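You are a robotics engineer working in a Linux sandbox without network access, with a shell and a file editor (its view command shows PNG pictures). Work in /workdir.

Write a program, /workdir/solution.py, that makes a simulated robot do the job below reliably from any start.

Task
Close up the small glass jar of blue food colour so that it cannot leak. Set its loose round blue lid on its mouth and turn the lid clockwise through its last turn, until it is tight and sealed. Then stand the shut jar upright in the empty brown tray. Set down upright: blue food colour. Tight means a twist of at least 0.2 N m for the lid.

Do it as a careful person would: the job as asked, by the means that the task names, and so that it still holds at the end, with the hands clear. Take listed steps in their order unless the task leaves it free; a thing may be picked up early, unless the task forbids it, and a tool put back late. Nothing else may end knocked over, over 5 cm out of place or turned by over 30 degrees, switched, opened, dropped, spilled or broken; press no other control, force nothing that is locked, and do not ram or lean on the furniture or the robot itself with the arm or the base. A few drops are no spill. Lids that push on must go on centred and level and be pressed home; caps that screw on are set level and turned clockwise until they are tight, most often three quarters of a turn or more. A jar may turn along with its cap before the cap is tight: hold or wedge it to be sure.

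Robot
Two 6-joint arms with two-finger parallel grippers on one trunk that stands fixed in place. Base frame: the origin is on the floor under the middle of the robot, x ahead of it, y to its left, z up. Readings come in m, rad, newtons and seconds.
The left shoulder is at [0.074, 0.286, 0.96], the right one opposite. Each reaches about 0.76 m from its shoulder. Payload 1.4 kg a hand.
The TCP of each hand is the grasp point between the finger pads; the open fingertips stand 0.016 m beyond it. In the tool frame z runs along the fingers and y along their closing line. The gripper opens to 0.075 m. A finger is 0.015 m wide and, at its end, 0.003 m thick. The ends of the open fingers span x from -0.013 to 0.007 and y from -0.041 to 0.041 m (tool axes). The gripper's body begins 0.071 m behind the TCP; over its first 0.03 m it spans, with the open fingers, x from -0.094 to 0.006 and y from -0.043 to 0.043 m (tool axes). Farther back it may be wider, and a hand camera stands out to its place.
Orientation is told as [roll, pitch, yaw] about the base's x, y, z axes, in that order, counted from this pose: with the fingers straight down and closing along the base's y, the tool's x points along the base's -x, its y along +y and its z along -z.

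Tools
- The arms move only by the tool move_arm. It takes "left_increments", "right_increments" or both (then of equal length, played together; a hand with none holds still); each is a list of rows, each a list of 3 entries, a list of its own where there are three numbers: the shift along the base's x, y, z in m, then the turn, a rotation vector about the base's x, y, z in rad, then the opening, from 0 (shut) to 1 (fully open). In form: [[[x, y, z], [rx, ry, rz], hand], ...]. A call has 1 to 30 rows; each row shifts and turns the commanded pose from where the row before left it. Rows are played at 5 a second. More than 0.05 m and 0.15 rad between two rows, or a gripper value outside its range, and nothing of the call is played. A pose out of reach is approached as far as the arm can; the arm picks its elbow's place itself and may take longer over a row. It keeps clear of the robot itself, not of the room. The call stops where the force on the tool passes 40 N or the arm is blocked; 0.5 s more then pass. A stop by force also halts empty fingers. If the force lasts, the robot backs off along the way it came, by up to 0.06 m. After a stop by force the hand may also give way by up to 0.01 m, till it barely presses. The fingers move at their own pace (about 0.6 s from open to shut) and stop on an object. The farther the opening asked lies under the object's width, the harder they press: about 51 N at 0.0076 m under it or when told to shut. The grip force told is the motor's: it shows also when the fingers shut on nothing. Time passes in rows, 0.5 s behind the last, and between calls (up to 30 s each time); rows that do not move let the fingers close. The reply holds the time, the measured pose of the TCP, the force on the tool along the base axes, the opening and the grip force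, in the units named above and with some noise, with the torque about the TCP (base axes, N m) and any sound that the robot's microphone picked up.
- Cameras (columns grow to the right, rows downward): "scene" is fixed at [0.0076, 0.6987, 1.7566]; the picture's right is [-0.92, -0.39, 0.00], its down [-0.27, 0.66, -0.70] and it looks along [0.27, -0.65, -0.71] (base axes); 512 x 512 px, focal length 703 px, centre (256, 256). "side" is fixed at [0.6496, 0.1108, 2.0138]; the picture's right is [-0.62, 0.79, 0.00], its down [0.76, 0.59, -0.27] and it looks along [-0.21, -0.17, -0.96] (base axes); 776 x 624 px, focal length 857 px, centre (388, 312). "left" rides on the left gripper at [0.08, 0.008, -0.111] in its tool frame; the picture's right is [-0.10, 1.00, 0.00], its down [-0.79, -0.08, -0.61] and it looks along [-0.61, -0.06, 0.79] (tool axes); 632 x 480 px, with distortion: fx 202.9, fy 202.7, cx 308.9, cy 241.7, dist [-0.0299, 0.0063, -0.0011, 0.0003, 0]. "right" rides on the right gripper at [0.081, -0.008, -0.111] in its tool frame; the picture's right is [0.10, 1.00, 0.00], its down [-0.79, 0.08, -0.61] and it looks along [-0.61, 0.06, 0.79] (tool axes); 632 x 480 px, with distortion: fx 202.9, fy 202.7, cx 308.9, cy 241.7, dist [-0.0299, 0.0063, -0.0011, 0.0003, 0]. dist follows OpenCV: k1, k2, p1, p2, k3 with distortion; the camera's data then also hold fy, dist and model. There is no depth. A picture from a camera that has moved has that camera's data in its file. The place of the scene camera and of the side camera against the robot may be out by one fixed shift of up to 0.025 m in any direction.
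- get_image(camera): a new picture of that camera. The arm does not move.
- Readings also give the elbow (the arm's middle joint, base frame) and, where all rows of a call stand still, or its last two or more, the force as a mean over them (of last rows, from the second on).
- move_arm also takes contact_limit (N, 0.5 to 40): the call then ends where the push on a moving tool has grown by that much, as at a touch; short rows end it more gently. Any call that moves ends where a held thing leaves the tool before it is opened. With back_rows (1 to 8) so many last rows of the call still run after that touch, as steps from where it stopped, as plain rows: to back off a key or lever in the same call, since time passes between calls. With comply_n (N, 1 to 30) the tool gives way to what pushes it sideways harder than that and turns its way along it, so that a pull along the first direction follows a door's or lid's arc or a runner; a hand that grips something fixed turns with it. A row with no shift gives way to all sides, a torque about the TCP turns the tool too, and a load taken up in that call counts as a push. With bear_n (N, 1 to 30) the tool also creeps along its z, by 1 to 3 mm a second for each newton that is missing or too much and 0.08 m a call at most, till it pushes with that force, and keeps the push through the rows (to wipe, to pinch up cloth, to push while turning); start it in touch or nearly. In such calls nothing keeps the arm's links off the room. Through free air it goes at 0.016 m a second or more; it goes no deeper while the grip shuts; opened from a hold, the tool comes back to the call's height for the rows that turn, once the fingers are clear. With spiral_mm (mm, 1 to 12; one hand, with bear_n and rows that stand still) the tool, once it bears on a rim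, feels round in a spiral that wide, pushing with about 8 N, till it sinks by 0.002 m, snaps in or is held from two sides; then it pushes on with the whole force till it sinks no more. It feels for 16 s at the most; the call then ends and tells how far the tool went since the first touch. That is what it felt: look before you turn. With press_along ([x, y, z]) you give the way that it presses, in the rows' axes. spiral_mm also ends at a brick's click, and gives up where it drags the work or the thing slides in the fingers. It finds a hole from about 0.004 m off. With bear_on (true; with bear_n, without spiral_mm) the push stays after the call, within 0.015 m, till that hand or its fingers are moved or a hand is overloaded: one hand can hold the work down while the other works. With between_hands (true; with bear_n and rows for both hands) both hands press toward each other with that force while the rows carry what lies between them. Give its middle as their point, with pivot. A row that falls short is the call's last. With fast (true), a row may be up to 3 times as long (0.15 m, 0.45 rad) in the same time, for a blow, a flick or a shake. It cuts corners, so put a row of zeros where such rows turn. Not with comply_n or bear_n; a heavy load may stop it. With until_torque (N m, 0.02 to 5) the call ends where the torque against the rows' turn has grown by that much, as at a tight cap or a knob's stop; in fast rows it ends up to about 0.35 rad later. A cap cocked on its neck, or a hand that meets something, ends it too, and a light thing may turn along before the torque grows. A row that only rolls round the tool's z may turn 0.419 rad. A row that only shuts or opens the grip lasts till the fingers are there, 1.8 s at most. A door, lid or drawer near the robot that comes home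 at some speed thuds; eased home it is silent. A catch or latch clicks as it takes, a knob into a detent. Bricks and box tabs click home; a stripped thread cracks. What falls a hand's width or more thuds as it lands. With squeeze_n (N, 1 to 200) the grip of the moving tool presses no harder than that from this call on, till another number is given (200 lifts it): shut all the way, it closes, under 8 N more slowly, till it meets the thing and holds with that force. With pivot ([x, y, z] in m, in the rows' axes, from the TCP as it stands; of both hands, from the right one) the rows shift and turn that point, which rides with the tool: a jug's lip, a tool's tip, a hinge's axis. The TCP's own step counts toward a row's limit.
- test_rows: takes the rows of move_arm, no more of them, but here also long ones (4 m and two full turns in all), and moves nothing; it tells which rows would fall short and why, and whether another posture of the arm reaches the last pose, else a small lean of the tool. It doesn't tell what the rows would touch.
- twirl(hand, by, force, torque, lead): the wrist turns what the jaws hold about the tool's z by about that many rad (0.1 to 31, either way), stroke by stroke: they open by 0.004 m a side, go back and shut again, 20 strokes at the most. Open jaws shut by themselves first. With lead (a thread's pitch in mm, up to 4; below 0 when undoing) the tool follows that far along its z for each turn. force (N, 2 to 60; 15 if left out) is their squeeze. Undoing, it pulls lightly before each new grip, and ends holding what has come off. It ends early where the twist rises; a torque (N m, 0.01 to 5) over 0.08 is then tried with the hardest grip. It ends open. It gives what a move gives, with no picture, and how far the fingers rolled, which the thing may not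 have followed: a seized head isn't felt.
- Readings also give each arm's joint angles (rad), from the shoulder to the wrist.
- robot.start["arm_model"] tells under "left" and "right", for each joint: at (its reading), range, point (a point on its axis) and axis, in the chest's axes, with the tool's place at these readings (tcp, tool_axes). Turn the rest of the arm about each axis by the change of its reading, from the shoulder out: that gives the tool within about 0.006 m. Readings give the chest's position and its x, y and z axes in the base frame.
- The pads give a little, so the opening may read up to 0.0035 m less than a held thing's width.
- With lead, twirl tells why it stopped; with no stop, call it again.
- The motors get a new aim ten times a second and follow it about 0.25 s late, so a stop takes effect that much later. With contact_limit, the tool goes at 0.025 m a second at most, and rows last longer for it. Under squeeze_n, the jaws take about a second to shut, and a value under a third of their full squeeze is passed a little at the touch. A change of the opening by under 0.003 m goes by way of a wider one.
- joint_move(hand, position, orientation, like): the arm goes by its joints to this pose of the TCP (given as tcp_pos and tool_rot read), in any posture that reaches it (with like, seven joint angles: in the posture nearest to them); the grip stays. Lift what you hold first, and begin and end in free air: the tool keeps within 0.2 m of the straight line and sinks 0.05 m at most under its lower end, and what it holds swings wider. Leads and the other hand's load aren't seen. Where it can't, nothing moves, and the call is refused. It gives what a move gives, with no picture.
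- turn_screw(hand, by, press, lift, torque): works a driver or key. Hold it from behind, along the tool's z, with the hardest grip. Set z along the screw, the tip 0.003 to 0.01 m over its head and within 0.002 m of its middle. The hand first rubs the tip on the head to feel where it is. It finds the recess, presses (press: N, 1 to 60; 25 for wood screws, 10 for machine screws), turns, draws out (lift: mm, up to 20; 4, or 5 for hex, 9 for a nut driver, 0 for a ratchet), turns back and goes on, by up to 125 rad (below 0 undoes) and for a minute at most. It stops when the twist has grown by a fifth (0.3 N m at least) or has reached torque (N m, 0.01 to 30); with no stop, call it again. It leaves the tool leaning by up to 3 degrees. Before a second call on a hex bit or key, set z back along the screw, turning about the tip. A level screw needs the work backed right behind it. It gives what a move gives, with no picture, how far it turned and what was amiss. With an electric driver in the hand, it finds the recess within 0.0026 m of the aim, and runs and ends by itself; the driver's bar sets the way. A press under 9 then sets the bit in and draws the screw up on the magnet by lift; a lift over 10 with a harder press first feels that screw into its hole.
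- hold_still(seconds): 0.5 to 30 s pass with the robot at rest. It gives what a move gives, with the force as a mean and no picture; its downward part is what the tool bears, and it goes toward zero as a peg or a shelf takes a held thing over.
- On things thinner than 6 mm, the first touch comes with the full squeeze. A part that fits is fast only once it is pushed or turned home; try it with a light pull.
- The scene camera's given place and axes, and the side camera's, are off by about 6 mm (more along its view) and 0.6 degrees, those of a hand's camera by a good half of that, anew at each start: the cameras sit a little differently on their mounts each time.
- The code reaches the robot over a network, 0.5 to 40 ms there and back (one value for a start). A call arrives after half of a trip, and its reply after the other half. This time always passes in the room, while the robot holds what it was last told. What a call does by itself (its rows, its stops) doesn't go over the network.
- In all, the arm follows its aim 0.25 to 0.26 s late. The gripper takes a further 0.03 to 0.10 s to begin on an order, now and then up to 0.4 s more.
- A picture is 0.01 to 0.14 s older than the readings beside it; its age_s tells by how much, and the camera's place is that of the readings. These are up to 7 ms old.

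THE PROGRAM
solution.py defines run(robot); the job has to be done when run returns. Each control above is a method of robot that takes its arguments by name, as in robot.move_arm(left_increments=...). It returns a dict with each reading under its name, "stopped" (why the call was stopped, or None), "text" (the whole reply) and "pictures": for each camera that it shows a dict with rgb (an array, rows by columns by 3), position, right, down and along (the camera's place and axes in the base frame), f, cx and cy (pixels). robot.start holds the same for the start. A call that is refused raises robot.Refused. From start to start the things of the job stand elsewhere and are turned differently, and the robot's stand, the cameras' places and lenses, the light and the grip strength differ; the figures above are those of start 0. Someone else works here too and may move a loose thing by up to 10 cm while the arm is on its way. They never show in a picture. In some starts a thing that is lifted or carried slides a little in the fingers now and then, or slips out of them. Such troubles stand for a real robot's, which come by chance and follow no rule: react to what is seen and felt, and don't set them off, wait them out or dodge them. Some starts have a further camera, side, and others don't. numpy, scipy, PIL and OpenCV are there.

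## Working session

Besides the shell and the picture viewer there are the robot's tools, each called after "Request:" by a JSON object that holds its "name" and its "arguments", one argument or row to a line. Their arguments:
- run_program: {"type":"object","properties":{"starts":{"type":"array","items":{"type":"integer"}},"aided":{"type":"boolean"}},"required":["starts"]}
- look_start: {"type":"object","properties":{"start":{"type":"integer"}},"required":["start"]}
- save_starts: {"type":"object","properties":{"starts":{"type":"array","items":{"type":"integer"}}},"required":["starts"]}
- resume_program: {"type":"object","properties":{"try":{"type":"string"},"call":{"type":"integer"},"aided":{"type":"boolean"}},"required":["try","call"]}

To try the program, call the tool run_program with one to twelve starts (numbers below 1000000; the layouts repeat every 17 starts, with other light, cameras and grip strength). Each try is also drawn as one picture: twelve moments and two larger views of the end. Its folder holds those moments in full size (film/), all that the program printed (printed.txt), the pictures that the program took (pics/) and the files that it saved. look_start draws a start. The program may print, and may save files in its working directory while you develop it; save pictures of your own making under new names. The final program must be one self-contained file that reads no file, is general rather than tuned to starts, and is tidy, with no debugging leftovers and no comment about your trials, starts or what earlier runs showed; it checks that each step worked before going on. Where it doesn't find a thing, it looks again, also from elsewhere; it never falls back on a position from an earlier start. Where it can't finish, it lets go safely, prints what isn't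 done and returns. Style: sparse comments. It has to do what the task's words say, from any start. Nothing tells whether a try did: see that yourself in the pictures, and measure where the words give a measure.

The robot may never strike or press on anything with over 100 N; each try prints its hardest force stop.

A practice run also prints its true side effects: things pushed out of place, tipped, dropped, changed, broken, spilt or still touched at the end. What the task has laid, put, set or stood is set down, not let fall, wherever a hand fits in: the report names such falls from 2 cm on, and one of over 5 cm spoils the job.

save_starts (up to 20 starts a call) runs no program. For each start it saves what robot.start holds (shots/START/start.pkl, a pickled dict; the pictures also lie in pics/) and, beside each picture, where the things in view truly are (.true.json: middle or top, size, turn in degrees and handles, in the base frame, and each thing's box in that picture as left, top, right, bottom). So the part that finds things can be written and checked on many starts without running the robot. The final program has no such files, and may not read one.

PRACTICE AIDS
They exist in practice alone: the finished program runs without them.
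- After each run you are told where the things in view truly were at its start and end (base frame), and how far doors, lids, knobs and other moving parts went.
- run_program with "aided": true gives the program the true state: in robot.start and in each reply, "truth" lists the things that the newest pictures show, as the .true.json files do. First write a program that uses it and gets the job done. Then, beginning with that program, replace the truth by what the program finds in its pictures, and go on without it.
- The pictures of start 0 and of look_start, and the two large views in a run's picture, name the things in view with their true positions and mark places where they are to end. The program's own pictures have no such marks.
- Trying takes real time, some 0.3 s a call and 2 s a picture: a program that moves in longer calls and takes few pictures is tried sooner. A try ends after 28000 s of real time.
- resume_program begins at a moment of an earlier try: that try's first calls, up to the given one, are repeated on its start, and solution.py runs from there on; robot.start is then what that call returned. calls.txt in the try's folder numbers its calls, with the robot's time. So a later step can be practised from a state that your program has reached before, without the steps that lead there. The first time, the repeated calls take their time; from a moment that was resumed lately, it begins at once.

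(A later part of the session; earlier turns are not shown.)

```bash
cd /workdir; tail -8 src/c_shape.py; head -8 src/d_see.py; cat src/e_find.py src/f_plan.py
```

```text
    return norm(np.maximum(out, 0), axis=-1) + np.minimum(out.max(-1), 0)


def can_distance(points, place, radius, height):
    flat = np.stack([norm(points[..., :2] - place[:2], axis=-1), points[..., 2] - TABLE - height / 2], -1)
    return box_distance(flat, [radius, height / 2])


CELL, CELLS = 0.002, 480
GRID = np.stack(np.meshgrid(0.05 + CELL * np.arange(CELLS), -0.5 + CELL * np.arange(CELLS), [TABLE],
                            indexing="ij"), -1)[:, :, 0]


def cell(points):
    return (np.asarray(points)[..., :2] - GRID[0, 0, :2]) / CELL

Trace = namedtuple("Trace", "foot axis fit")
Find = namedtuple("Find", "worth foot")

# Outlines: walls (radius, from, to) and arcs (radius, height, is a top). Colours: groups of rings (radius, height).
Shape = namedtuple("Shape", "walls arcs opaque blue")
LID_RINGS = [(0.018, 0.005), (0.018, 0.012)], [(0.012, LID_H), (-0.012, LID_H)]
LID = Shape([(0.0191, 0.002, 0.015)], [(0.0195, 0.0007, False), (0.0183, 0.0178, True)], sum(LID_RINGS, []), LID_RINGS)
JAR = Shape([(0.0218, 0.012, 0.055)], [(0.021, 0.0042, False), (0.0222, 0.0102, False), (0.0222, 0.0582, False)],
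            [(0.016, height) for height in (0.01, 0.02, 0.03, 0.04)],
            ([(0.02, 0.005), (0.02, 0.007)], [(0.008, LIQUID_H), (-0.008, LIQUID_H)]))
OPEN_JAR = JAR._replace(walls=JAR.walls + [(0.0171, 0.082, 0.096)])
SHUT_JAR = JAR._replace(walls=JAR.walls + [(radius, low + SEATED, high + SEATED) for radius, low, high in LID.walls],
                        arcs=JAR.arcs + [(radius, height + SEATED, top) for radius, height, top in LID.arcs],
                        blue=JAR.blue + tuple([(radius, height + SEATED) for radius, height in rings] for rings in LID_RINGS))


def outline(view, shape, foot, axis):
    """Points and tangents on a round thing's outline."""
    toward = view.place - foot
    rise = toward @ axis
    toward = toward - rise * axis
    away = norm(toward)
    toward, side = toward / away, np.cross(axis, toward) / away
    points, tangents = [], []
    for (radius, low, high), sign in itertools.product(shape.walls, (1, -1)):
        angle = sign * np.arccos(min(radius / away, 1))
        for height in np.linspace(low, high, 4 + int((high - low) / 0.004)):
            points.append(foot + radius * (np.cos(angle) * toward + np.sin(angle) * side) + height * axis)
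            tangents.append(sign * axis)
    for radius, height, top in shape.arcs:
        limit, near = np.arccos(min(radius / away, 1)), (rise < height) == top
        for angle in np.linspace(-0.85, 0.85, 12) * (limit if near else np.pi - limit) + (0 if near else np.pi):
            points.append(foot + radius * (np.cos(angle) * toward + np.sin(angle) * side) + height * axis)
            tangents.append((1 if near != top else -1) * (np.cos(angle) * side - np.sin(angle) * toward))
    return np.array(points), np.array(tangents)


def seek(views, shape, foot, offsets, axis=UP):
    """The foot, moved by the offset that puts the shape's outline best on edges, and its score."""
    total = -20 * norm(offsets, axis=1)
    for view in views:
        points, tangents = outline(view, shape, foot, axis)
        normals, moved = across(view, points, tangents)[1], points + offsets[:, None]
        pixels = view.project(moved)
        contrast = norm(sample(view.colour, pixels + 1.3 * normals) - sample(view.colour, pixels - 1.3 * normals), axis=-1)
        solid = sample(view.solid, pixels + 2.5 * normals)
        total = total + np.where(view.shows(moved, pixels), ramp(contrast, 8, 45) * solid, 0.3).sum(axis=1)
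    return foot + offsets[total.argmax()], total.max()


def square(reach, step=0.0015):
    steps = np.arange(-reach, reach + 1e-6, step)
    return np.array([[x, y, 0] for x in steps for y in steps])


def trace(views, shape, foot, slack, axis=UP, reaches=(3.5, 2, 1.5)):
    """Move a shape's outline onto the edges in the views; slack is the leeway in x, y, z and lean."""
    x, slack = np.zeros(5), np.r_[slack, slack[-1]] + 1e-6

    def errors(x):
        turn = rot([x[3], x[4], 0])
        return np.concatenate([weight * np.sum((view.project(foot + x[:3] + points @ turn.T) - found) * normals, axis=1)
                               for view, points, found, normals, weight in seen])

    for reach in reaches:
        seen, turn = [], rot([x[3], x[4], 0])
        for view in views:
            points, tangents = outline(view, shape, foot + x[:3], turn @ axis)
            pixels, normals = across(view, points, tangents)
            found, strength = edges(view.colour, pixels, normals, reach)
            shown = view.shows(points, pixels)
            seen.append((view, (points - foot - x[:3])[shown] @ turn, found[shown], normals[shown],
                         ramp(strength, 2, 10)[shown]))
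        weights = np.concatenate([part[-1] for part in seen])
        if len(weights) < 12:
            return Trace(foot, axis, 0.0)
        x = least_squares(lambda x: np.r_[np.tanh(errors(x) / (0.5 * reach)) * 0.5 * reach, x / slack], x,
                          x_scale=np.minimum(slack, [0.001, 0.001, 0.001, 0.05, 0.05]), xtol=1e-3).x
    fit = np.mean((np.abs(errors(x)) < 0.8) & (weights > 0.5))
    return Trace(foot + x[:3], rot([x[3], x[4], 0]) @ axis, fit)


def share(view, image, foot, rings):
    """The mean of an image on the near side of rings above a foot; None if they are hidden."""
    toward = view.place - foot
    around = level(np.arctan2(toward[1], toward[0]) + np.linspace(-1, 1, 9))
    points = foot + np.vstack([radius * around + height * UP for radius, height in rings])
    pixels = view.project(points)
    shown = view.shows(points, pixels)
    return sample(image, pixels[None])[0, shown].mean() if shown.mean() > 0.5 else None


def likeness(views, shape, foot):
    """How well the colours at this place suit the shape, in a typical view; None if no view shows it."""
    scores = []
    for view in views:
        solid = share(view, view.solid, foot, shape.opaque)
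        if solid is not None:
            scores.append(min(2 * solid - 1, 2 * max(share(view, view.blue, foot, rings) or 0 for rings in shape.blue)))
    return float(np.median(scores)) if scores else None


def rate(views, shape, traced):
    """A find whose worth is above 0 where both outline and colours convince."""
    return Find(min(traced.fit - 0.5, 2 * ((likeness(views, shape, traced.foot) or 0) - 0.2)), traced.foot)


def examine(views, shape, foot, reach):
    """The best place within reach for a thing that stands upright."""
    return rate(views, shape, trace(views, shape, seek(views, shape, foot, square(reach))[0], [0.003, 0.003, 0, 0]))


def vote(views, tests, radius):
    """For each cell: how well discs above it have the given looks, summed over the views that see them."""
    kernel = disc(int(radius / CELL)).astype(np.float32)
    kernel /= kernel.sum()
    total, weight = 0, 0
    for view in views:
        score, known = 1, 1
        for look, height in tests:
            image, detail = view.ortho(look(view), height)
            share = cv2.filter2D((detail > 0).astype(np.float32), -1, kernel)
            score = np.minimum(score, cv2.filter2D(image * (detail > 0), -1, kernel) / (share + 1e-3))
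            known = np.minimum(known, ramp(share, 0.4, 0.9))
        total, weight = total + score * known, weight + known
    return total, weight


def jar_votes(views):
    return vote(views, [(lambda view: view.blue, LIQUID_H), (lambda view: view.solid, 0.008),
                        (lambda view: view.solid, 0.03)], 0.017)


def lid_votes(views):
    return vote(views, [(lambda view: view.blue, height) for height in (0.003, LID_H)], 0.018)


def behind_jar(views, jar):
    """The views, with what the jar covers marked as hidden."""
    views = [copy.copy(view) for view in views]
    for view in views:
        centres = jar + np.outer(np.linspace(0.008, 0.06, 7), UP)
        toward = (view.place - centres) / norm(view.place - centres, axis=1, keepdims=True)
        view.hide(centres + JAR_R * toward, np.full(7, JAR_R - 0.002))
    return views


def best_cell(scores):
    return GRID[np.unravel_index(scores.argmax(), scores.shape)].copy(), scores.max()


def find_tray(views, allowed):
    """Middle and turn of the brown tray with nothing in it; None if there is none."""
    total, weight = 0, 0.02
    for view in views:
        brown, detail = view.ortho(view.brown, TRAY_RIM - 0.003)
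        detail = np.minimum(detail, 0.5)
        total, weight = total + (2 * brown - 1) * detail, weight + detail
    evidence = (total / weight).astype(np.float32)
    offsets = np.stack(np.meshgrid(*[CELL * np.arange(-100, 101)] * 2, indexing="ij"), -1)

    def best(turns):
        found = []
        for turn in turns:
            gap = box_distance(offsets @ about(2, turn)[:2, :2], TRAY_HALF - 0.015) - 0.015
            inside, around = gap < 0, (gap > 0) & (gap < 0.02)
            kernel = inside / inside.sum() - 0.5 * around / around.sum()
            scores = cv2.filter2D(evidence, -1, kernel.astype(np.float32), borderType=cv2.BORDER_CONSTANT)
            found.append((*best_cell(scores * allowed), turn))
        return max(found, key=lambda item: item[1])

    middle, score, turn = best(best(rad(np.arange(0, 180, 6)))[2] + rad(np.arange(-4, 5)))
    return (middle, turn) if score > 0.55 else None


def find_edge(views):
    """The table's near edge: its inward normal and its distance from the origin."""
    total, weight = 0, 1e-3
    for view in views:
        cloth, detail = view.ortho(np.maximum(view.cloth, view.brown))
        total, weight = total + cloth * detail, weight + detail
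    known = weight > 0.1
    points, values = GRID[known][:, :2], (total / weight)[known] - 0.5

    def best(turns, width):
        found = []
        for turn in turns:
            bins = (points @ level(turn)[:2] / CELL + CELLS + 0.5).astype(int)
            step = np.convolve(np.bincount(bins, values), np.repeat([1, -1], width), "same")
            step -= 0.2 * np.cumsum(np.bincount(bins, values > 0))
            found.append((step.max(), turn, (step.argmax() - CELLS - 0.5) * CELL))
        return max(found)

    _, turn, distance = best(best(rad(np.arange(-80, 81, 1.5)), 10)[1] + rad(np.arange(-2, 2.1, 0.25)), 4)
    above = [view for view in views if view.place @ level(turn) > distance]
    return find_edge(above) if 0 < len(above) < len(views) else (level(turn), distance)


Can = namedtuple("Can", "foot radius height")
Move = namedtuple("Move", "margin take give goal lift")
Capping = namedtuple("Capping", "margin hold turn")
STROKE, REGRIP, OVER_RIM = rad(64), 0.056, 0.034


def way_out(axes):
    """The direction in which a hand leaves what it held."""
    return 0.15 * UP - level(heading_of(axes)) if axes[2, 2] > -np.cos(rad(71)) else 0.25 * UP - axes[:, 2]


class Grasp(namedtuple("Grasp", "hand heading tilt height")):
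    """The pads meet an upright thing's axis at this height above its foot."""

    def pose(self, foot, away=0.0):
        """The hand's pose on the thing, or drawn away from it."""
        axes = aimed(self.heading, self.tilt)
        return foot + self.height * UP - axes @ PAD + away * way_out(axes), axes

    def turned(self, angle):
        return self._replace(heading=self.heading + angle)


def jar_at(foot):
    return Can(foot, JAR_R, JAR_H + 0.012)


def lid_at(foot):
    return Can(foot, LID_R, LID_H)


LID_GRIPS = [(rad(tilt), 0.0145) for tilt in (30, 36, 24, 42, 16, 47)] + [(rad(51), 0.016)]
JAR_GRIPS = [(rad(tilt), height) for tilt, height in ((48, 0.05), (40, 0.05), (56, 0.052), (62, 0.057), (67, 0.062),
                                                     (30, 0.052))]


class Planner:
    """Chooses grasps and places. A margin of 1 is ample; below 0 something touches or is out of reach."""

    def __init__(self, hands, edge, bare):
        self.hands, self.edge, self.bare = hands, edge, bare
        self.tray = None

    def to_tray(self, points):
        middle, turn = self.tray
        return (points - middle) @ about(2, turn)

    def off_tray(self, points):
        return box_distance(self.to_tray(points), np.r_[TRAY_HALF, TRAY_RIM])

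    def inside(self, place):
        """How far inside the tray's rim a place is."""
        return -box_distance(self.to_tray(place)[:2], TRAY_HALF)

    def ground(self, place):
        return at(place, TRAY_FLOOR if self.tray is not None and self.inside(place) > 0 else 0)

    def vacate(self, cans):
        for can in cans:
            self.bare[norm(GRID - can.foot, axis=-1) < 2.5 * can.radius] = 1

    def inland(self, points):
        return points @ self.edge[0] - self.edge[1]

    def other_body(self, hand):
        other = next(other for other in self.hands if other is not hand)
        return body(other.arm, *other.pose, other.gap)

    def margin(self, hand, pose, gap, cans, other=None):
        room = hand.arm.room(hand.joints(*pose)) / 0.16
        if room < 0:
            return room
        centres, radii = body(hand.arm, *pose, gap)
        tips = 0.02 * (radii < 0.0045)
        table = box_distance(np.c_[self.inland(centres) - 1, centres[:, 2] - TABLE + 1], 1) + tips
        gaps = [table, box_distance(centres - PLATE_MIDDLE, PLATE_HALF) - 0.005]
        gaps += [can_distance(centres, *can) for can in cans]
        if self.tray is not None:
            gaps.append(self.off_tray(centres))
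        if other is not None:
            gaps.append((cdist(centres, other[0]) - other[1] - ARM_ROOM[:, None] - ARM_ROOM).min(axis=1))
        return min(room, (np.min(gaps, axis=0) - radii).min() / 0.016)

    def best_grasp(self, hand, grip, foot, cans, aways=(0, 0.035, 0.07)):
        """The best heading for a tilt and height."""
        best, other = (-1, None), self.other_body(hand)
        bearing = hand.arm.bearing(foot)
        for offset in rad([0, 12, -12, 24, -24, 36, -36, 48, -48, 60, -60, 72, -72]):
            grasp = Grasp(hand, bearing + offset, *grip)
            margin = 1.2 - 0.25 * abs(offset)
            for away in aways:
                if margin > best[0]:
                    margin = min(margin, self.margin(hand, grasp.pose(foot, away), OPEN, cans, other) - 0.1 * abs(offset))
            if margin > best[0]:
                best = margin, grasp
        return best

    def carry(self, take, give, start, goal, lift):
        """Grasps and foot places along a level carry."""
        count = int(max(norm(goal - start) / 0.015, abs(give.heading - take.heading) / 0.08)) + 3
        for t in np.linspace(0, 1, count):
            yield take.turned(t * (give.heading - take.heading)), at(start + t * (goal - start), lift)

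    def carry_margin(self, take, give, thing, goal, lift, cans):
        margin, other = 9, self.other_body(take.hand)
        for grasp, foot in self.carry(take, give, thing.foot, goal, lift):
            gaps = [box_distance(foot + thing.height / 2 * UP - PLATE_MIDDLE, PLATE_HALF + [0, 0, 0.1]) - thing.radius]
            gaps += [max(norm((foot - can.foot)[:2]) - can.radius - thing.radius, foot[2] - can.foot[2] - can.height)
                     for can in cans]
            gaps.append(max(self.off_tray(at(foot, 0)) - thing.radius, foot[2] - TABLE - TRAY_RIM))
            margin = min(margin, min(gaps) / 0.012, self.margin(take.hand, grasp.pose(foot), 2 * thing.radius, cans, other))
        return margin

    def move(self, thing, grips, goals, cans, worth=lambda goal: 1, lifts=(0.012, OVER_RIM)):
        """The best way to bring a thing to one of the goals, which come in order of preference."""
        takes = [self.best_grasp(hand, grip, thing.foot, cans) for grip in grips for hand in self.hands]
        takes = sorted((item for item in takes if item[0] > 0), key=lambda item: -min(item[0], 0.9))
        best = Move(0, None, None, None, None)
        for rank, goal in enumerate(goals if takes else []):
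            limit = min(takes[0][0], 0.9) - 0.01 * rank
            if limit > best.margin:
                limit = min(limit, worth(goal) - 0.01 * rank)
            for margin, take in takes:
                if min(margin, limit) <= best.margin + 0.03:
                    break
                given, give = self.best_grasp(take.hand, take[2:], goal, cans)
                for lift in lifts:
                    total = min(margin, given, limit) - 10 * (lift - lifts[0])
                    if total > best.margin:
                        total = min(total, self.carry_margin(take, give, thing, goal, lift, cans))
                    if total > best.margin:
                        best = Move(total, take, give, goal, lift)
        return best

    def seating(self, jar, lid):
        """The best way to bring the lid over the jar's mouth."""
        best = Move(0, None, None, None, None)
        mouth = jar + JAR_H * UP
        for rank, (grip, hand) in enumerate(itertools.product(LID_GRIPS, self.hands)):
            given, give = self.best_grasp(hand, grip, mouth, [], (0, 0.06))
            if min(given, 1 - 0.03 * rank) > best.margin:
                taken, take = self.best_grasp(hand, grip, lid, [jar_at(jar)])
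                margin = min(given, taken, 1 - 0.03 * rank)
                if margin > best.margin:
                    best = Move(margin, take, give, mouth, JAR_H + 0.02)
        return best

    def capping(self, jar):
        """A low, flat hold on the jar, and the middle of the other hand's strokes on the lid."""
        best = Capping(0, None, None)
        lid = jar + (JAR_H - 0.012) * UP
        for holder, turner in (self.hands, self.hands[::-1]):
            holds = [Grasp(holder, holder.arm.bearing(jar) + rad(offset), rad(tilt), 0.027)
                     for tilt in (84, 79, 74) for offset in range(-48, 49, 12)]
            holds = [(min(self.margin(holder, hold.pose(jar, away), OPEN, []) for away in (0, 0.05)), hold) for hold in holds]
            for held, hold in sorted(holds, key=lambda item: -min(item[0], 1))[:4]:
                if min(held, 1) <= best.margin:
                    break
                other = body(holder.arm, *hold.pose(jar), 2 * JAR_R)
                for tilt, offset in itertools.product((36, 44, 28, 52, 60), (0, -10, 10, -20, 20)):
                    turn = Grasp(turner, turner.arm.bearing(jar) + rad(offset), rad(tilt), 0.012)
                    margin = min(held, 1)
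                    for part in (0.5, -0.5, 0):
                        if margin > best.margin:
                            margin = min(margin, self.margin(turner, turn.turned(part * STROKE).pose(lid), REGRIP, [], other))
                    if margin > best.margin:
                        best = Capping(margin, hold, turn)
        return best

    @staticmethod
    def raised(hand, place, axes, rise):
        """The pose lifted, and drawn in as far as the arm's reach needs."""
        for back in np.arange(0, 0.2, 0.02):
            lifted = place + rise * UP - back * level(hand.arm.bearing(place)), axes
            if rise == 0 or hand.arm.room(hand.joints(*lifted)) > 0.08:
                break
        return lifted

    @staticmethod
    def drawn_back(hand):
        place, axes = hand.pose
        for away in (0.07, 0.055, 0.04, 0.02, 0):
            pose = place + away * way_out(axes), axes
            if hand.arm.room(hand.joints(*pose)) > 0:
                break
        return pose

    def route(self, hand, pose, cans, least=0):
        """A clear path to the pose: straight by the joints, or raised at either end."""
        other, best = self.other_body(hand), (-9, None)
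        ends = min(self.margin(hand, end, hand.gap, cans, other) for end in (hand.pose, pose))
        for first, last in sorted(itertools.product((0, 0.05, 0.1, 0.17), repeat=2),
                                  key=lambda rises: sum(rises) + 3 * max(least - rises[0], 0)):
            path = hand.route([self.raised(hand, *end, rise) for end, rise in ((hand.pose, first), (pose, last)) if rise] + [pose])
            margin = min(self.margin(hand, hand.pose_at(q), hand.gap, cans, other) for q in path)
            if margin > max(best[0] + 0.05, min(0, ends - 0.1)) and hand.allows(path):
                best = margin, path
            if best[0] > min(1.3, ends - 0.1):
                break
        if best[1] is None:
            raise Trouble(f"the {hand.name} arm has no clear way")
        return best[1]

    def lookout(self, hand, target, heading, cans):
        """A high pose from which the hand's camera sees the target."""
        other = self.other_body(hand)
        for back, offset in itertools.product(np.arange(0.02, 0.3, 0.02), (1, 0.5, 0)):
            way = hand.arm.bearing(target) + offset * wrap(heading - hand.arm.bearing(target))
            for tilt in (rad(25), rad(35), rad(12)):
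                pose = at(target - back * level(way), 0.165), aimed(way, tilt)
                if self.margin(hand, pose, OPEN, cans, other) > 0.9:
                    return pose
        raise Trouble(f"the {hand.name} hand has no place to look from")

    def side_view(self, hand, mouth, heading, cans):
        """A pose from which the hand's camera sees the jar's mouth across the other hand's heading."""
        other, best = self.other_body(hand), (-9, None)
        for offset, back, tilt in itertools.product(range(-48, 49, 12), (0.07, 0.1, 0.14, 0.19, 0.25), (28, 40, 15)):
            way = hand.arm.bearing(mouth) + rad(offset)
            worth = abs(np.sin(way - heading)) - 3 * back - 0.002 * (abs(offset) + abs(tilt - 28))
            pose = mouth - back * level(way) + 0.035 * UP, aimed(way, rad(tilt))
            if worth > best[0] and self.margin(hand, pose, OPEN, cans, other) > 1:
                best = worth, pose
        return best[1]

    def is_free(self, place, radius, cans):
        i, j = cell(place).round().astype(int)
        size = int(radius / CELL) + 2
        return (size <= min(i, j) and max(i, j) < CELLS - size and self.inland(place) > radius + 0.03
                and self.bare[i - size:i + size, j - size:j + size].mean() > 0.8 and self.off_tray(place) > radius + 0.02
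                and all(norm((place - can.foot)[:2]) > can.radius + radius + 0.03 for can in cans))

    def places(self, depths, radius, cans, near):
        """Free places at these distances from the edge, the nearest first."""
        normal, distance = self.edge
        places = [at(normal * (distance + depth) + np.cross(normal, UP) * along, 0)
                  for depth in depths for along in np.arange(-0.8, 0.8, 0.025)]
        places = [place for place in places if self.is_free(place, radius, cans)
                  and all(norm((place - hand.arm.base)[:2]) < 0.78 for hand in self.hands)]
        return sorted(places, key=lambda place: norm(place - near))

    def in_tray(self):
        """Places well inside the tray, the middle first."""
        middle, turn = self.tray
        inside = np.array([[x, y, TRAY_FLOOR] for x in np.linspace(-0.05, 0.05, 5) for y in np.linspace(-0.09, 0.09, 7)])
        return list(middle + inside[np.argsort(norm(inside[:, :2] / TRAY_HALF, axis=1))] @ about(2, turn).T)
```

```bash
cd /workdir; cat src/g_scene.py
```

```text
Held = namedtuple("Held", "name grasp gap foot axis")
WIDTHS = {"jar": 2 * JAR_R, "lid": 2 * LID_R}
LOOKOUTS = (0.43, 0.15, 1.0, -28, 18), (0.52, 0.025, 0.97, -47, 31)


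class Scene:
    """What is known of the things, and the looks and free moves that keep it true."""

    def __init__(self, robot):
        self.robot = robot
        reading = dict(robot.start)
        self.hands = [Hand(robot, "right", reading), Hand(robot, "left", reading)]
        self.fixed = {}
        self.cloth = self.planner = None
        self.jar = self.lid = None
        self.found = self.capped = self.tight = False
        self.turned = 0.0

    def other(self, hand):
        return self.hands[hand is self.hands[0]]

    def cans(self):
        cans = [] if self.jar is None else [jar_at(self.jar)]
        return cans + ([] if self.lid is None else [lid_at(self.lid)])

    def shape(self, name):
        return LID if name == "lid" else SHUT_JAR if self.capped else OPEN_JAR

    def travel(self, hand, pose, cans=None):
        rise = 0 if self.found else TABLE + 0.16 - hand.pose[0][2]
        hand.follow(self.planner.route(hand, pose, self.cans() if cans is None else cans, rise))

    @staticmethod
    def mirrored(hand, x, y, z, heading, tilt):
        side = np.sign(hand.arm.base[1])
        return np.array([x, y * side, z]), aimed(rad(heading * side), rad(tilt))

    def park_pose(self, hand):
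        return self.mirrored(hand, 0.33, 0.33, 1.0, -35, 8)

    def park(self, hand):
        if norm(hand.pose[0] - self.park_pose(hand)[0]) > 0.03:
            self.travel(hand, self.park_pose(hand))

    def park_both(self):
        upper, lower = sorted(self.hands, key=lambda hand: -hand.pose[0][2])
        try:
            self.park(upper)
        except Trouble:
            self.park(lower)
            self.park(upper)
        self.park(lower)

    def masked(self, view):
        for hand in self.hands:
            view.hide(*body(hand.arm, *hand.pose, hand.gap))
            view.hide(*upper_arm(hand.arm, hand.q))
        view.hide(PLATE_BALLS, np.full(len(PLATE_BALLS), 0.037))
        return view

    def picture(self, camera):
        return self.robot.get_image(camera=camera)["pictures"][camera]

    def look(self, hand, register=True):
        """A picture from the hand, which also corrects where the hand is thought to be."""
        hand.refresh()
        view = self.masked(View(self.picture(hand.name), hand))
        if register and (self.cloth.register(view, (8, 4), (0.0015, 0.006)) or self.cloth.search(view)):
            self.adopt(view)
        return view

    @staticmethod
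    def adopt(view):
        offsets = view.offsets(view.place, view.axes)
        view.hand.shift, view.hand.twist = offsets[:3], rot(offsets[3:])

    def overview(self):
        views = []
        for camera, pose in self.fixed.items():
            view = View(self.picture(camera))
            if pose:
                view.place, view.axes = pose
            self.masked(view)
            if pose or self.cloth.search(view):
                self.fixed[camera] = view.place, view.axes
                views.append(view)
        return views

    def survey(self):
        """Map the cloth and calibrate all cameras on it."""
        start = self.robot.start["pictures"]
        fixed = {name: [self.masked(View(start[name]))] for name in start if name not in ("left", "right")}
        shots = {hand: [self.masked(View(start[hand.name], hand))] for hand in self.hands}
        for hand in self.hands:
            hand.follow(hand.route([self.park_pose(hand)]))
        for name in fixed:
            fixed[name].append(self.masked(View(self.picture(name))))
        for hand in self.hands:
            shots[hand].append(self.look(hand, register=False))
            for lookout in LOOKOUTS:
                hand.follow(hand.route([self.mirrored(hand, *lookout)]))
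                shots[hand].append(self.look(hand, register=False))
            hand.follow(hand.route([self.park_pose(hand)]))
            hand.mount = find_mount(hand, shots[hand])
            for view in shots[hand]:
                view.remount(hand.mount)
        fixed = {name: max(views[::-1], key=View.coverage) for name, views in fixed.items()}
        self.cloth = Cloth(list(fixed.values()) + [view for views in shots.values() for view in views[1:]])
        self.fixed = {name: (view.place, view.axes) if view in self.cloth.views else None for name, view in fixed.items()}
        for view in self.cloth.views:
            if view.hand:
                self.adopt(view)
        self.planner = Planner(self.hands, find_edge(self.cloth.views), self.cloth.bare)
        return self.cloth.views

    def scan(self, hand):
        """Pictures of the table from above its middle."""
        self.park_both()
        views = []
        for lookout in LOOKOUTS:
            self.travel(hand, self.mirrored(hand, *lookout))
            views.append(self.look(hand))
        self.park(hand)
        return views

    def workspace(self):
        near = [norm((GRID - hand.arm.base)[..., :2], axis=-1) < 0.85 for hand in self.hands]
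        return (self.planner.inland(GRID) > 0) & np.any(near, axis=0)

    def lid_on_jar(self, views):
        """The worth and the place of a lid at the jar's mouth."""
        offsets = np.vstack([square(0.009) + rise * UP for rise in np.arange(-0.002, 0.016, 0.002)])
        found = trace(views, LID, seek(views, LID, self.jar + SEATED * UP, offsets)[0], [0.003, 0.003, 0.004, 0.1])
        self.note('lid_on', t=found, like=likeness(views, LID, found.foot), views=views[:3])
        return rate(views, LID, found)

    def pick_out(self, views, shape, votes, allowed):
        """The most convincing place of the jar or the lid among those with most votes."""
        scores, finds = votes[0] / (votes[1] + 0.6) * allowed, [(0, Find(0, None))]
        for _ in range(5):
            guess, score = best_cell(scores)
            scores[norm(GRID - guess, axis=-1) < 0.02] = 0
            if score > 0.15:
                find = examine(views, shape, self.planner.ground(guess), 0.009)
                self.note('find ' + 'jl'[shape is LID], foot=find.foot, worth=find.worth, score=float(score), skip=find.worth < 0 and score < 0.5 or any(f.foot is not None and norm(f.foot - find.foot) < 0.004 for _, f in finds))
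                finds.append(((find.worth + 0.5 * score) * (find.worth > 0), find))
        return max(finds, key=lambda item: item[0])[1]

    def identify(self, views):
        """Find the things anew in these views. Says whether all were found."""
        allowed = self.workspace()
        tray = find_tray(views, allowed)
        self.note('tray', middle=tray and tray[0])
        if tray is None:
            return False
        self.planner.tray = tray
        jar = self.pick_out(views, SHUT_JAR if self.turned > rad(90) else JAR, jar_votes(views), allowed)
        if jar.worth <= 0:
            return False
        self.jar, self.lid = jar.foot, None
        if self.turned > rad(90) or any(hand.held for hand in self.hands):
            return True
        on_jar = self.lid_on_jar(views)
        views = behind_jar(views, self.jar)
        allowed &= norm(GRID - self.jar, axis=-1) > JAR_R + LID_R - 0.005
        loose = self.pick_out(views, LID, lid_votes(views), allowed)
        if on_jar.worth > max(loose.worth + 0.15 * (not self.capped), 0.15 if self.capped else 0.33):
            self.capped = on_jar.foot[2] < self.jar[2] + SEATED + 0.005
            self.lid = None if self.capped else on_jar.foot
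        elif loose.worth > 0.1:
            self.lid, self.capped, self.turned = loose.foot, False, 0.0
        else:
            return False
        return True

    def locate(self):
        """Find the things, looking from elsewhere if need be."""
        views = [self.look(hand) for hand in self.hands] + self.overview()
        for hand in self.hands:
            if self.identify(views):
                return
            views = [view for view in views if view.hand] + self.scan(hand) + self.overview()
        if not self.identify(views):
            raise Trouble("the jar, its lid or the tray is not to be seen")

    def confirm(self, views, name):
        """Whether the jar or the lid is where it was, None if that place is hidden; refines the place."""
        foot, shape = getattr(self, name), self.shape(name)
        views = behind_jar(views, self.jar) if name == "lid" else views
        views = [view for view in views if likeness([view], shape, foot) is not None]
        if not views:
            return None
        for count in range(len(views), 0, -1):
            worth, found = max((examine(some, shape, foot, reach) for some in itertools.combinations(views, count)
                                for reach in (0.006, 0.024)), key=lambda find: find.worth)
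            worth -= 0.12 * (len(views) - count)
            if worth > 0.1:
                break
        self.note('confirm ' + name, foot=found, worth=worth, n=len(views), views=views if len(views) == 1 or worth <= 0 else None)
        if worth <= 0 or norm(found - foot) > 0.012:
            return False
        setattr(self, name, found)
        return True

    def check(self, hand, wide=True):
        """Make sure that the jar, and the lid if it lies on the table, have stayed in their places."""
        views = [self.look(hand)] + (self.overview() if wide else [])
        lid_apart = self.lid is not None and self.lid[2] < self.jar[2] + LIQUID_H
        for name in ("jar", "lid") if lid_apart else ("jar",):
            there = self.confirm(views, name)
            if not there and len(views) == 1:
                views += self.overview()
                there = self.confirm(views, name)
            if there is False:
                raise Trouble(f"the {name} is not where it was")
        return views

    def check_tray(self, views):
        tray = find_tray(views, norm(GRID - self.planner.tray[0], axis=-1) < 0.15)
        self.note('tray', middle=tray and tray[0])
        if tray and (norm(tray[0] - self.planner.tray[0]) > 0.015 or abs(np.sin(tray[1] - self.planner.tray[1])) > 0.12):
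            self.planner.tray = tray
            raise Trouble("the tray is not where it was")

    def sight(self, hand, views):
        """Measure how far the held thing has slid in the fingers and, from several views, how it leans."""
        held, (place, axes) = hand.held, hand.pose
        shape, pads = self.shape(held.name), place + axes @ PAD
        slides = np.arange(0.034, 0.103, 0.0015) if held.name == "jar" else np.arange(0.006, 0.024, 0.0015)
        guesses = []
        for lean in rad([0, 6, -6, 12, -12, 20, -20] if len(views) > 1 else [0]):
            axis = rot(lean * axes[:, 1]) @ axes @ held.axis
            centre = pads + np.cross(axis, np.cross(hand.carried() - pads, axes @ held.axis))
            sideways = np.outer(np.arange(-0.0045, 0.005, 0.0015), np.cross(axis, axes[:, 1]))
            feet = (centre + sideways[:, None] - np.outer(slides, axis)).reshape(-1, 3)
            foot, score = seek(views, shape, hand.carried(), feet - hand.carried(), axis)
            guesses.append((score - 16 * abs(lean), foot, axis))
        _, foot, axis = max(guesses, key=lambda guess: guess[0])
        found = trace(views, shape, foot, [0.002, 0.002, 0.003, 0.1 * (len(views) > 1)], axis)
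        self.note('sight', t=found, was=hand.carried(), gap=hand.gap * 1e3, views=views)
        if found.fit > 0.5:
            hand.held = held._replace(foot=(found.foot - place) @ axes, axis=found.axis @ axes)

    def note(self, *args, **more):
        pass
```

```bash
cd /workdir; cat src/h_job.py; cat dev/r3.py dev/spy.py dev/mk.sh dev/s.py
```

```text
NEAR_EDGE, INLAND = (0.052, 0.062), (0.07, 0.11, 0.15, 0.19)
TIGHT, JAR_WEIGHT = 0.6, 1.4
SQUEEZE = {"jar": 60, "lid": 50}


class Job(Scene):
    """The steps of the job."""

    def take(self, grasp, name, squeeze):
        hand = grasp.hand
        self.park(self.other(hand))
        hand.grip(OPEN)
        self.travel(hand, self.planner.lookout(hand, getattr(self, name), grasp.heading, self.cans()))
        self.check(hand)
        self.travel(hand, grasp.pose(getattr(self, name), 0.06))
        self.check(hand, wide=False)
        foot = getattr(self, name)
        hand.line(*grasp.pose(foot, 0.012), speed=0.08)
        hand.line(*grasp.pose(foot), speed=0.03)
        hand.settle(*grasp.pose(foot))
        self.close_on(grasp, name, foot, squeeze)

    def close_on(self, grasp, name, foot, squeeze):
        hand = grasp.hand
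        hand.relax()
        hand.grip(0, squeeze)
        if abs(hand.gap - WIDTHS[name] + 0.0015) > 0.004:
            raise Trouble(f"the {hand.name} hand missed the {name}")
        place, axes = hand.pose
        hand.held = Held(name, grasp, hand.gap, (foot - place) @ axes * [1, 0, 1], UP @ axes)
        self.note('took ' + name, gap=hand.gap * 1e3, foot=hand.carried())

    def check_grip(self, hand):
        held = hand.held
        if abs(hand.gap - held.gap) > 0.0015 or (PAD - held.foot) @ held.axis > held.grasp.height + 0.014:
            raise Trouble(f"the {held.name} has slipped in the fingers")

    def release(self, hand):
        """Open the hand gently and draw it back."""
        hand.weight = 0
        hand.relax()
        hand.grip(min(hand.gap + 0.008, OPEN), 15)
        hand.held = None
        hand.grip(OPEN)
        hand.line(*self.planner.drawn_back(hand), speed=0.08)

    @staticmethod
    def holding(grasp, foot):
        """The pose near the grasp's in which the held thing is upright with its foot at this place."""
        held, axes = grasp.hand.held, aimed(grasp.heading, grasp.tilt)
        lean = np.cross(axes @ held.axis, UP)
        axes = rot(lean * ramp(norm(lean), rad(3), rad(7))) @ axes
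        return foot - axes @ held.foot, axes

    def hover(self, grasp, foot, within=0.003):
        grasp.hand.line(*self.holding(grasp, foot), speed=0.04)
        grasp.hand.settle(*self.holding(grasp, foot), within, 4)

    def set_down(self, hand):
        """Lower the held thing until it stands, and let it go."""
        if not hand.lower(0.08):
            raise Trouble(f"the {hand.held.name} did not come to stand")
        self.note('down', foot=hand.carried())
        setattr(self, hand.held.name, self.planner.ground(hand.carried()))
        self.release(hand)

    def watch_load(self, grasp, foot):
        """Look at the carried thing, and bring it back to its height."""
        hand = grasp.hand
        view = self.look(hand)
        self.sight(hand, [view])
        self.check_grip(hand)
        if abs(hand.carried()[2] - foot[2]) > 0.005:
            self.hover(grasp, foot)
        return view

    def shift_thing(self, move, name):
        """Carry the jar or the lid low over the table to its goal, looking at it on the way."""
        hand = move.take.hand
        self.note('shift ' + name, m=move)
        self.take(move.take, name, SQUEEZE[name])
        hand.weight = JAR_WEIGHT * (name == "jar")
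        way = list(self.planner.carry(move.take, move.give, getattr(self, name), move.goal, move.lift))
        self.hover(*way[0])
        self.watch_load(*way[0])
        at_rim = [abs(self.planner.inside(foot)) < JAR_R + 0.02 for _, foot in way] + [False]
        leg = []
        for k, (grasp, foot) in enumerate(way):
            leg.append(hand.joints(*self.holding(grasp, foot)))
            last, before_rim = k == len(way) - 1, at_rim[k + 1] and not at_rim[k]
            if last or before_rim or len(leg) > 7 + 4 * at_rim[k]:
                hand.follow(leg)
                leg = []
                view = self.watch_load(grasp, foot)
                if before_rim or last and self.planner.inside(foot) > 0:
                    self.check_tray([view] + self.overview())
        if move.lift > 0.02:
            hand.line(*self.holding(move.give, move.goal + 0.014 * UP), speed=0.03)
        self.set_down(hand)
        self.check(hand)

    def jar_aside(self, hand):
        """Stand the held jar on the nearest place that is level and free."""
        views = [self.look(hand)] + self.overview()
        self.sight(hand, views)
        self.planner.tray = find_tray(views, self.workspace()) or self.planner.tray
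        foot, cans = hand.carried(), self.cans()[1:]
        grasp = hand.held.grasp._replace(heading=heading_of(hand.pose[1]))
        for offset in sorted(square(0.15, 0.01), key=norm):
            place = self.planner.ground(foot + offset)
            level_there = abs(self.planner.inside(place)) > JAR_R + 0.01 and self.planner.inland(place) > JAR_R
            if level_there and not offset.round(4).any():
                break
            if (level_there and (self.planner.inside(place) > 0 or self.planner.is_free(place, JAR_R, cans))
                    and self.planner.margin(hand, grasp.pose(place), OPEN, cans) > 0.2):
                break
        self.note('aside', place=place)
        if norm(offset) > 0.005 or (hand.pose[1] @ hand.held.axis)[2] < np.cos(rad(12)):
            hand.line(hand.pose[0] + np.clip(TABLE + OVER_RIM - foot[2], 0, OVER_RIM) * UP, speed=0.04)
            self.hover(grasp, at(place, OVER_RIM))
        self.set_down(hand)

    def lid_aside(self, hand):
        """Lay the held lid on a free place, to take it anew."""
        for place in self.planner.places(INLAND, 0.04, self.cans(), hand.pose[0]):
            margin, give = self.planner.best_grasp(hand, hand.held.grasp[2:], place, self.cans())
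            if margin > 0.5:
                self.travel(hand, self.holding(give, place + 0.03 * UP))
                self.look(hand)
                self.hover(give, place + 0.01 * UP)
                return self.set_down(hand)
        raise Trouble("there is no free place for the lid")

    def make_room(self):
        """The best move of the jar, or else of the lid, to where the lid can be set on."""
        planner, jar, lid = self.planner, self.jar, self.lid
        around_jar, around_lid = [lid_at(lid)], [jar_at(jar)]
        moves = [(planner.move(jar_at(jar), JAR_GRIPS, planner.places(NEAR_EDGE, JAR_R, around_jar, jar), around_jar,
                               lambda goal: min(planner.capping(goal).margin, planner.seating(goal, lid).margin)), "jar")]
        if moves[0][0].margin < 0.3:
            moves.append((planner.move(jar_at(jar), JAR_GRIPS, planner.places(INLAND, JAR_R, around_jar, jar), around_jar,
                                       lambda goal: planner.seating(goal, lid).margin), "jar"))
            moves.append((planner.move(lid_at(lid), LID_GRIPS, planner.places(INLAND, 0.06, around_lid, lid), around_lid,
                                       lambda goal: planner.seating(jar, goal).margin), "lid"))
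        return max(moves, key=lambda item: item[0].margin)

    def fetch_lid(self):
        self.park_both()
        seating = self.planner.seating(self.jar, self.lid)
        self.note('seating', m=seating)
        if seating.margin < 0.4:
            move, name = self.make_room()
            if move.margin > seating.margin:
                return self.shift_thing(move, name)
        if not seating.take:
            raise Trouble("neither hand can bring the lid to the jar")
        self.take(seating.take, "lid", SQUEEZE["lid"])
        seating.take.hand.line(*seating.take.pose(self.lid, 0.04), speed=0.08)
        self.lid = None

    def seat(self, hand):
        """Set the held lid on the jar's mouth so that it slips over the neck."""
        watcher = self.other(hand)
        self.park(watcher)
        margin, give = self.planner.best_grasp(hand, hand.held.grasp[2:], self.jar + JAR_H * UP, [], (0, 0.06))
        if margin < 0.05:
            return self.lid_aside(hand)
        self.travel(hand, give.pose(self.jar + JAR_H * UP, 0.045), [Can(self.jar, JAR_R + 0.015, JAR_H + 0.022)])
        self.check_grip(hand)
        self.sight(hand, self.check(hand)[:1])
        self.travel(watcher, self.planner.side_view(watcher, self.jar + JAR_H * UP, give.heading, self.cans()))
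        for attempt in range(9):
            self.hover(give, self.jar + (JAR_H + 0.0075) * UP, 0.002)
            hand.relax()
            views = [self.look(hand), self.look(watcher)]
            if self.confirm(views, "jar") is False:
                raise Trouble("the jar is not where it was")
            self.sight(hand, views)
            self.check_grip(hand)
            if self.slip_on(hand, self.jar + JAR_H * UP + (attempt > 1) * 0.0009 * level(2.4 * attempt)):
                break
        else:
            self.hover(give, self.jar + (JAR_H + 0.02) * UP)
            self.park(watcher)
            return self.lid_aside(hand)
        self.release(hand)
        self.capped = True
        found = self.lid_on_jar([self.look(hand), self.look(watcher)])
        if found.worth < 0.15 or found.foot[2] > self.jar[2] + SEATED + 0.005:
            raise Trouble("the lid does not sit on the jar")

    def slip_on(self, hand, mouth):
        """Lower the lid by the shoulder alone; says whether it went over the neck."""
        turn = hand.aim(mouth - hand.pose[1] @ hand.held.foot)
        q = hand.q
        q[1] += turn + 0.7 * hand.PLAY[1]
        for _ in range(6):
            hand.send([q])
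            self.note('probe', depth=(hand.carried() - mouth) * 1e3)
            if hand.carried()[2] < mouth[2] - 0.0045:
                return True
            q[1] += rad(0.35)
        return False

    @staticmethod
    def sweep(middle, lid):
        """The first and last grasp of the widest stroke that the robot allows."""
        hand = middle.hand
        for first, last in sorted(itertools.product((0.5, 0.3, 0.1, -0.1), (-0.5, -0.3, -0.1, 0.1)),
                                  key=lambda ends: ends[1] - ends[0])[:10]:
            turns = STROKE * np.linspace(first + 0.06, last - 0.06, 14)
            if hand.allows([hand.joints(*middle.turned(turn).pose(lid - 0.003 * UP)) for turn in turns]):
                return middle.turned(first * STROKE), middle.turned(last * STROKE)
        raise Trouble("the hands have no room for each other")

    def stroke(self, first, last, lid, holder):
        """Grip the lid and turn it from one grasp to the other, or until it is tight; returns the last twist."""
        hand, span = first.hand, last.heading - first.heading
        hand.grip(REGRIP)
        hand.follow([hand.joints(*first.turned(turn).pose(lid))
                     for turn in np.linspace(wrap(heading_of(hand.pose[1]) - first.heading), 0, 10)])
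        hand.settle(*first.pose(lid))
        self.close_on(first, "lid", lid, SQUEEZE["lid"])
        push = -(8 if self.turned < rad(100) else 4) * UP * (span < 0)
        hand.follow([hand.joints(*first.pose(lid))] * 2, push)
        begun, angle, twist = self.turned + heading_of(hand.pose[1]), 0.0, 0.3 * (self.turned > rad(230))
        while angle < abs(span) - 0.01 and twist < TIGHT:
            step = min(rad(8 if twist < 0.17 else 4 if twist < 0.4 else 1.5), abs(span) - angle)
            hand.follow([hand.joints(*first.turned(np.sign(span) * (angle + part * step)).pose(lid)) for part in (0.5, 1)], push)
            angle += step
            twist = (hand.reading[hand.name + "_ft_torque"][2] - hand.reading[holder.name + "_ft_torque"][2]) / 2
            self.turned = begun - heading_of(hand.pose[1])
            self.note('turn', turned=np.degrees(self.turned), twist=twist, T=hand.reading[hand.name + "_ft_torque"][2], skip=twist < 0.3 and angle < abs(span) - 0.01)
        hand.relax()
        hand.held = None
        return twist

    def tighten(self):
        """Hold the jar with one hand and turn the lid tight with the other."""
        self.park_both()
        planner, plan = self.planner, self.planner.capping(self.jar)
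        self.note('capping', c=plan)
        if plan.margin < 0.4:
            move = planner.move(jar_at(self.jar), JAR_GRIPS, planner.places(NEAR_EDGE, JAR_R, [], self.jar), [],
                                lambda goal: planner.capping(goal).margin)
            if move.margin > 0 and planner.capping(move.goal).margin > plan.margin + 0.15:
                return self.shift_thing(move, "jar")
        if not plan.hold:
            raise Trouble("there is no place where both hands reach the jar")
        holder, hand = plan.hold.hand, plan.turn.hand
        self.take(plan.hold, "jar", SQUEEZE["jar"])
        self.jar = at(holder.carried(), 0)
        self.travel(hand, plan.turn.pose(self.jar + SEATED * UP, 0.05))
        views = [self.look(hand)]
        found = self.lid_on_jar(views)
        if found.worth < 0.15:
            found = self.lid_on_jar(views + self.overview())
        if found.worth < 0.15:
            raise Trouble("the lid is not on the jar")
        lid = at(found.foot, SEATED)
        hand.grip(REGRIP)
        first, last = self.sweep(plan.turn, lid)
        self.note('sweep', a=first, b=last)
        hand.line(*plan.turn.pose(lid), speed=0.05)
        twist, limit = 0, self.turned + rad(600)
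        while twist < TIGHT and self.turned < limit:
            twist = self.stroke(first, last, lid, holder)
        self.tight = twist >= TIGHT and self.turned > rad(200)
        if twist >= TIGHT and not self.tight:
            for _ in range(int(self.turned / (first.heading - last.heading)) + 2):
                self.stroke(last, first, lid, holder)
            self.turned = 0.0
        self.release(hand)
        self.park(hand)
        self.jar = at(holder.carried(), 0)
        self.release(holder)
        if not self.tight:
            raise Trouble("the lid did not come tight in its last turn")
        self.check(holder)

    def stand_in_tray(self):
        self.park_both()
        move = self.planner.move(jar_at(self.jar), JAR_GRIPS, self.planner.in_tray(), [], lifts=(OVER_RIM,))
        if not move.take:
            raise Trouble("neither hand can bring the jar to the tray")
        self.shift_thing(move, "jar")
        self.park_both()
        self.locate()

    def done(self):
        return self.tight and self.planner.inside(self.jar) > JAR_R + 0.015

    def advance(self):
        carrier = next((hand for hand in self.hands if hand.held), None)
        if carrier:
            self.seat(carrier)
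        elif not self.capped:
            self.fetch_lid()
        elif not self.tight:
            self.tighten()
        else:
            self.stand_in_tray()

    def let_go(self):
        """Bring the hands clear of the jar. Only a lid that is carried freely stays in the hand."""
        for hand in sorted(self.hands, key=lambda hand: -hand.pose[0][2]):
            hand.refresh()
            held = hand.held
            if held and hand.gap < WIDTHS[held.name] - 0.015:
                held = None
            if held and held.name == "jar" and held.grasp.tilt < rad(72):
                self.jar_aside(hand)
            elif held and held.name == "lid" and not self.capped:
                hand.held = held._replace(gap=hand.gap)
                hand.line(*self.planner.drawn_back(hand), speed=0.06)
            elif hand.gap < OPEN - 0.004:
                self.release(hand)

    def work(self):
        self.found = self.identify(self.survey())
        if self.found:
            self.planner.vacate(self.cans())
        for _ in range(24):
            try:
                if not self.found:
                    self.let_go()
                    self.locate()
                    self.found = True
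                if self.done():
                    return
                self.advance()
            except Trouble as trouble:
                print(f"Looking again, as {trouble}.")
                self.found = False
                self.troubles += 1
                if self.troubles > 6:
                    raise
        raise Trouble("too many attempts")

    troubles = 0


def run(robot):
    spy=Spy(robot); j=Job(spy)
    try:
        j.work(); print('DONE',spy.t,spy.n,'turned %.0f'%np.degrees(j.turned),spy.tell())
    except Exception as e:
        print('FAILED',repr(e),traceback.format_exc()[-600:] if not isinstance(e,Trouble) else '')
    dump(spy)
import pickle,time,traceback
np.set_printoptions(suppress=True,precision=1,linewidth=200)
class Spy:
    def __init__(s,r): s.r=r; s.start=r.start; s.Refused=r.Refused; s.T={}; s.t=0; s.n=0; s.calls=[]; s.regs=[]; s.see(r.start)
    def see(s,x):
        for t in x.get('truth',[]): s.T[{'blue food colour jar':'jar','spare tray':'tray'}.get(t['name'],t['name'])]=t
        s.t=x.get('time_s',s.t)
    def __getattr__(s,n):
        def f(**k):
            x=getattr(s.r,n)(**k); s.see(x); s.n+=1
            if n=='test_rows' and 'would fall short' in ' '.join(x): TXT.append('   TEST %d %s'%(s.n,x['text'][:160]))
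            s.calls.append((s.n,n,{a:b for a,b in x.items() if a not in('pictures','text','truth','arm_model')},{a:s.T.get(a) for a in('jar','lid','tray')}))
            if x.get('stopped'): print('   STOP',s.n,x['stopped'],'|',s.tell())
            for line in x['text'].split('\n'):
                if any(w in line.lower() for w in('sound','heard','thud','click','crack')): print('   SOUND',s.n,line[:150])
            return x
        return f
    def tell(s):
        return ' '.join('%s %s y%d t%d'%(n[0].upper(),(np.array(s.T[n]['centre'])*1e3).round().astype(int),s.T[n]['yaw'],s.T[n]['tilt']) for n in('jar','lid') if n in s.T)
def fmt(v):
    if isinstance(v,Trace): return '%s ax%s f%.2f'%(v.foot*1e3,np.degrees(v.axis[:2]),v.fit)
    if isinstance(v,Grasp): return '%s%+.0f/%.0f'%(v.hand.name[0],np.degrees(v.heading),np.degrees(v.tilt))
    if isinstance(v,(Move,Capping)): return '('+' '.join(fmt(x) for x in v)+')'
    if isinstance(v,float): return '%.2f'%v
    if isinstance(v,np.ndarray) and np.abs(v).max()<1 and np.abs(v).max()>0.7: return str((v*1e3).round())
    return str(v)
LOG=[]; TXT=[]
def slim(v):
    w=copy.copy(v); w.hand=v.hand and v.hand.name
    for k in('solid','colour','pattern','blue','cloth','brown','patches'): delattr(w,k)
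    w.open_depth=w.open_depth.astype('f2'); return w
def note(self,tag,views=None,skip=False,**k):
    if skip: return
    line=' '.join(['%.0f #%d'%(self.robot.t,self.robot.n),tag,*['%s=%s'%(a,fmt(b)) for a,b in k.items()],'|',self.robot.tell()])
    TXT.append(line)
    if views: LOG.append((self.robot.n,tag,[vars(slim(v)) for v in views],{a:tuple(b) if isinstance(b,Trace) else None for a,b in k.items()},dict(self.robot.T)))
Scene.note=note
_print=print
def print(*a,**k):
    TXT.append('>> '+' '.join(map(str,a))); _print(*a,**k)
def dump(spy):
    open('notes.txt','w').write('\n'.join(TXT)+'\n'); pickle.dump(LOG,open('log.pkl','wb')); pickle.dump(spy.calls,open('calls.pkl','wb')); pickle.dump(spy.regs,open("regs.pkl","wb"))
cd /workdir; cat src/[a-y]_*.py > dev/lib.py
if [ -n "$1" ]; then cat dev/lib.py dev/spy.py $1 > solution.py; fi
import sys,glob,re,os,numpy as np
def nums(s): return np.array([float(x) for x in re.findall(r'-?\d+\.?\d*',s)])
for p in sys.argv[1:]:
  for r in sorted(glob.glob(f'/workdir/runs/{p}*'),key=lambda r:(r.split('_')[0],int(r.split('start')[-1]))):
    if not os.path.exists(r+'/notes.txt'): print(r,'no notes'); continue
    L=open(r+'/notes.txt').read().split('\n'); out=[]; w={'jar':[],'lid':[]}; e=[]; fits=[]; tilt=0; probes=0; prev=None; jumps=[]
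    for l in L:
        m=re.match(r'\d+ #(\d+) (\w+)',l)
        if not m:
            if l.strip(): out.append('\n   '+l[:150]+'\n  ')
            continue
        a,b=l.split('|'); tag=m.group(2); n=m.group(1)
        J=re.search(r'J \[(.*?)\] y\S+ t(\d+)',b); D=re.search(r'L \[(.*?)\] y\S+ t(\d+)',b)
        if J: tilt=max(tilt,int(J.group(2)))
        if tag=='confirm':
            k=a.split()[3]; w[k].append(float(re.search(r'worth=(\S+)',a).group(1)))
            T=J if k=='jar' else D
            if T: e.append(np.linalg.norm(nums(re.search(r'foot=\[(.*?)\]',a).group(1))[:2]-nums(T.group(1))[:2]))
        if tag=='sight':
            fits.append(float(re.search(r' f(\d\S+)',a).group(1))); d=nums(re.search(r't=\[(.*?)\]',a).group(1))-nums(re.search(r'was=\[(.*?)\]',a).group(1))
            if np.linalg.norm(d)>5.5: out.append('SLIDE#%s%s'%(n,d.round()))
        if tag=='probe':
            if prev!='probe': out.append('P')
        if tag in('seating','capping','shift','aside'): out.append(re.sub(r'\s+',' ',a.split(' ',2)[2]).replace('m=','').replace('c=','').replace('. ',' ').strip())
        if tag=='turn': last=a
        if prev=='turn' and tag not in('turn','took'): out.append('['+' '.join(last.split()[3:5])+']')
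        prev=tag
    print(os.path.basename(r),'worth',{k:min(v) for k,v in w.items() if v},'err %.1f'%max(e or [0]),'sight %.2f'%min(fits or [0]),'tilt',tilt,'\n  ',' '.join(out).rstrip())
```

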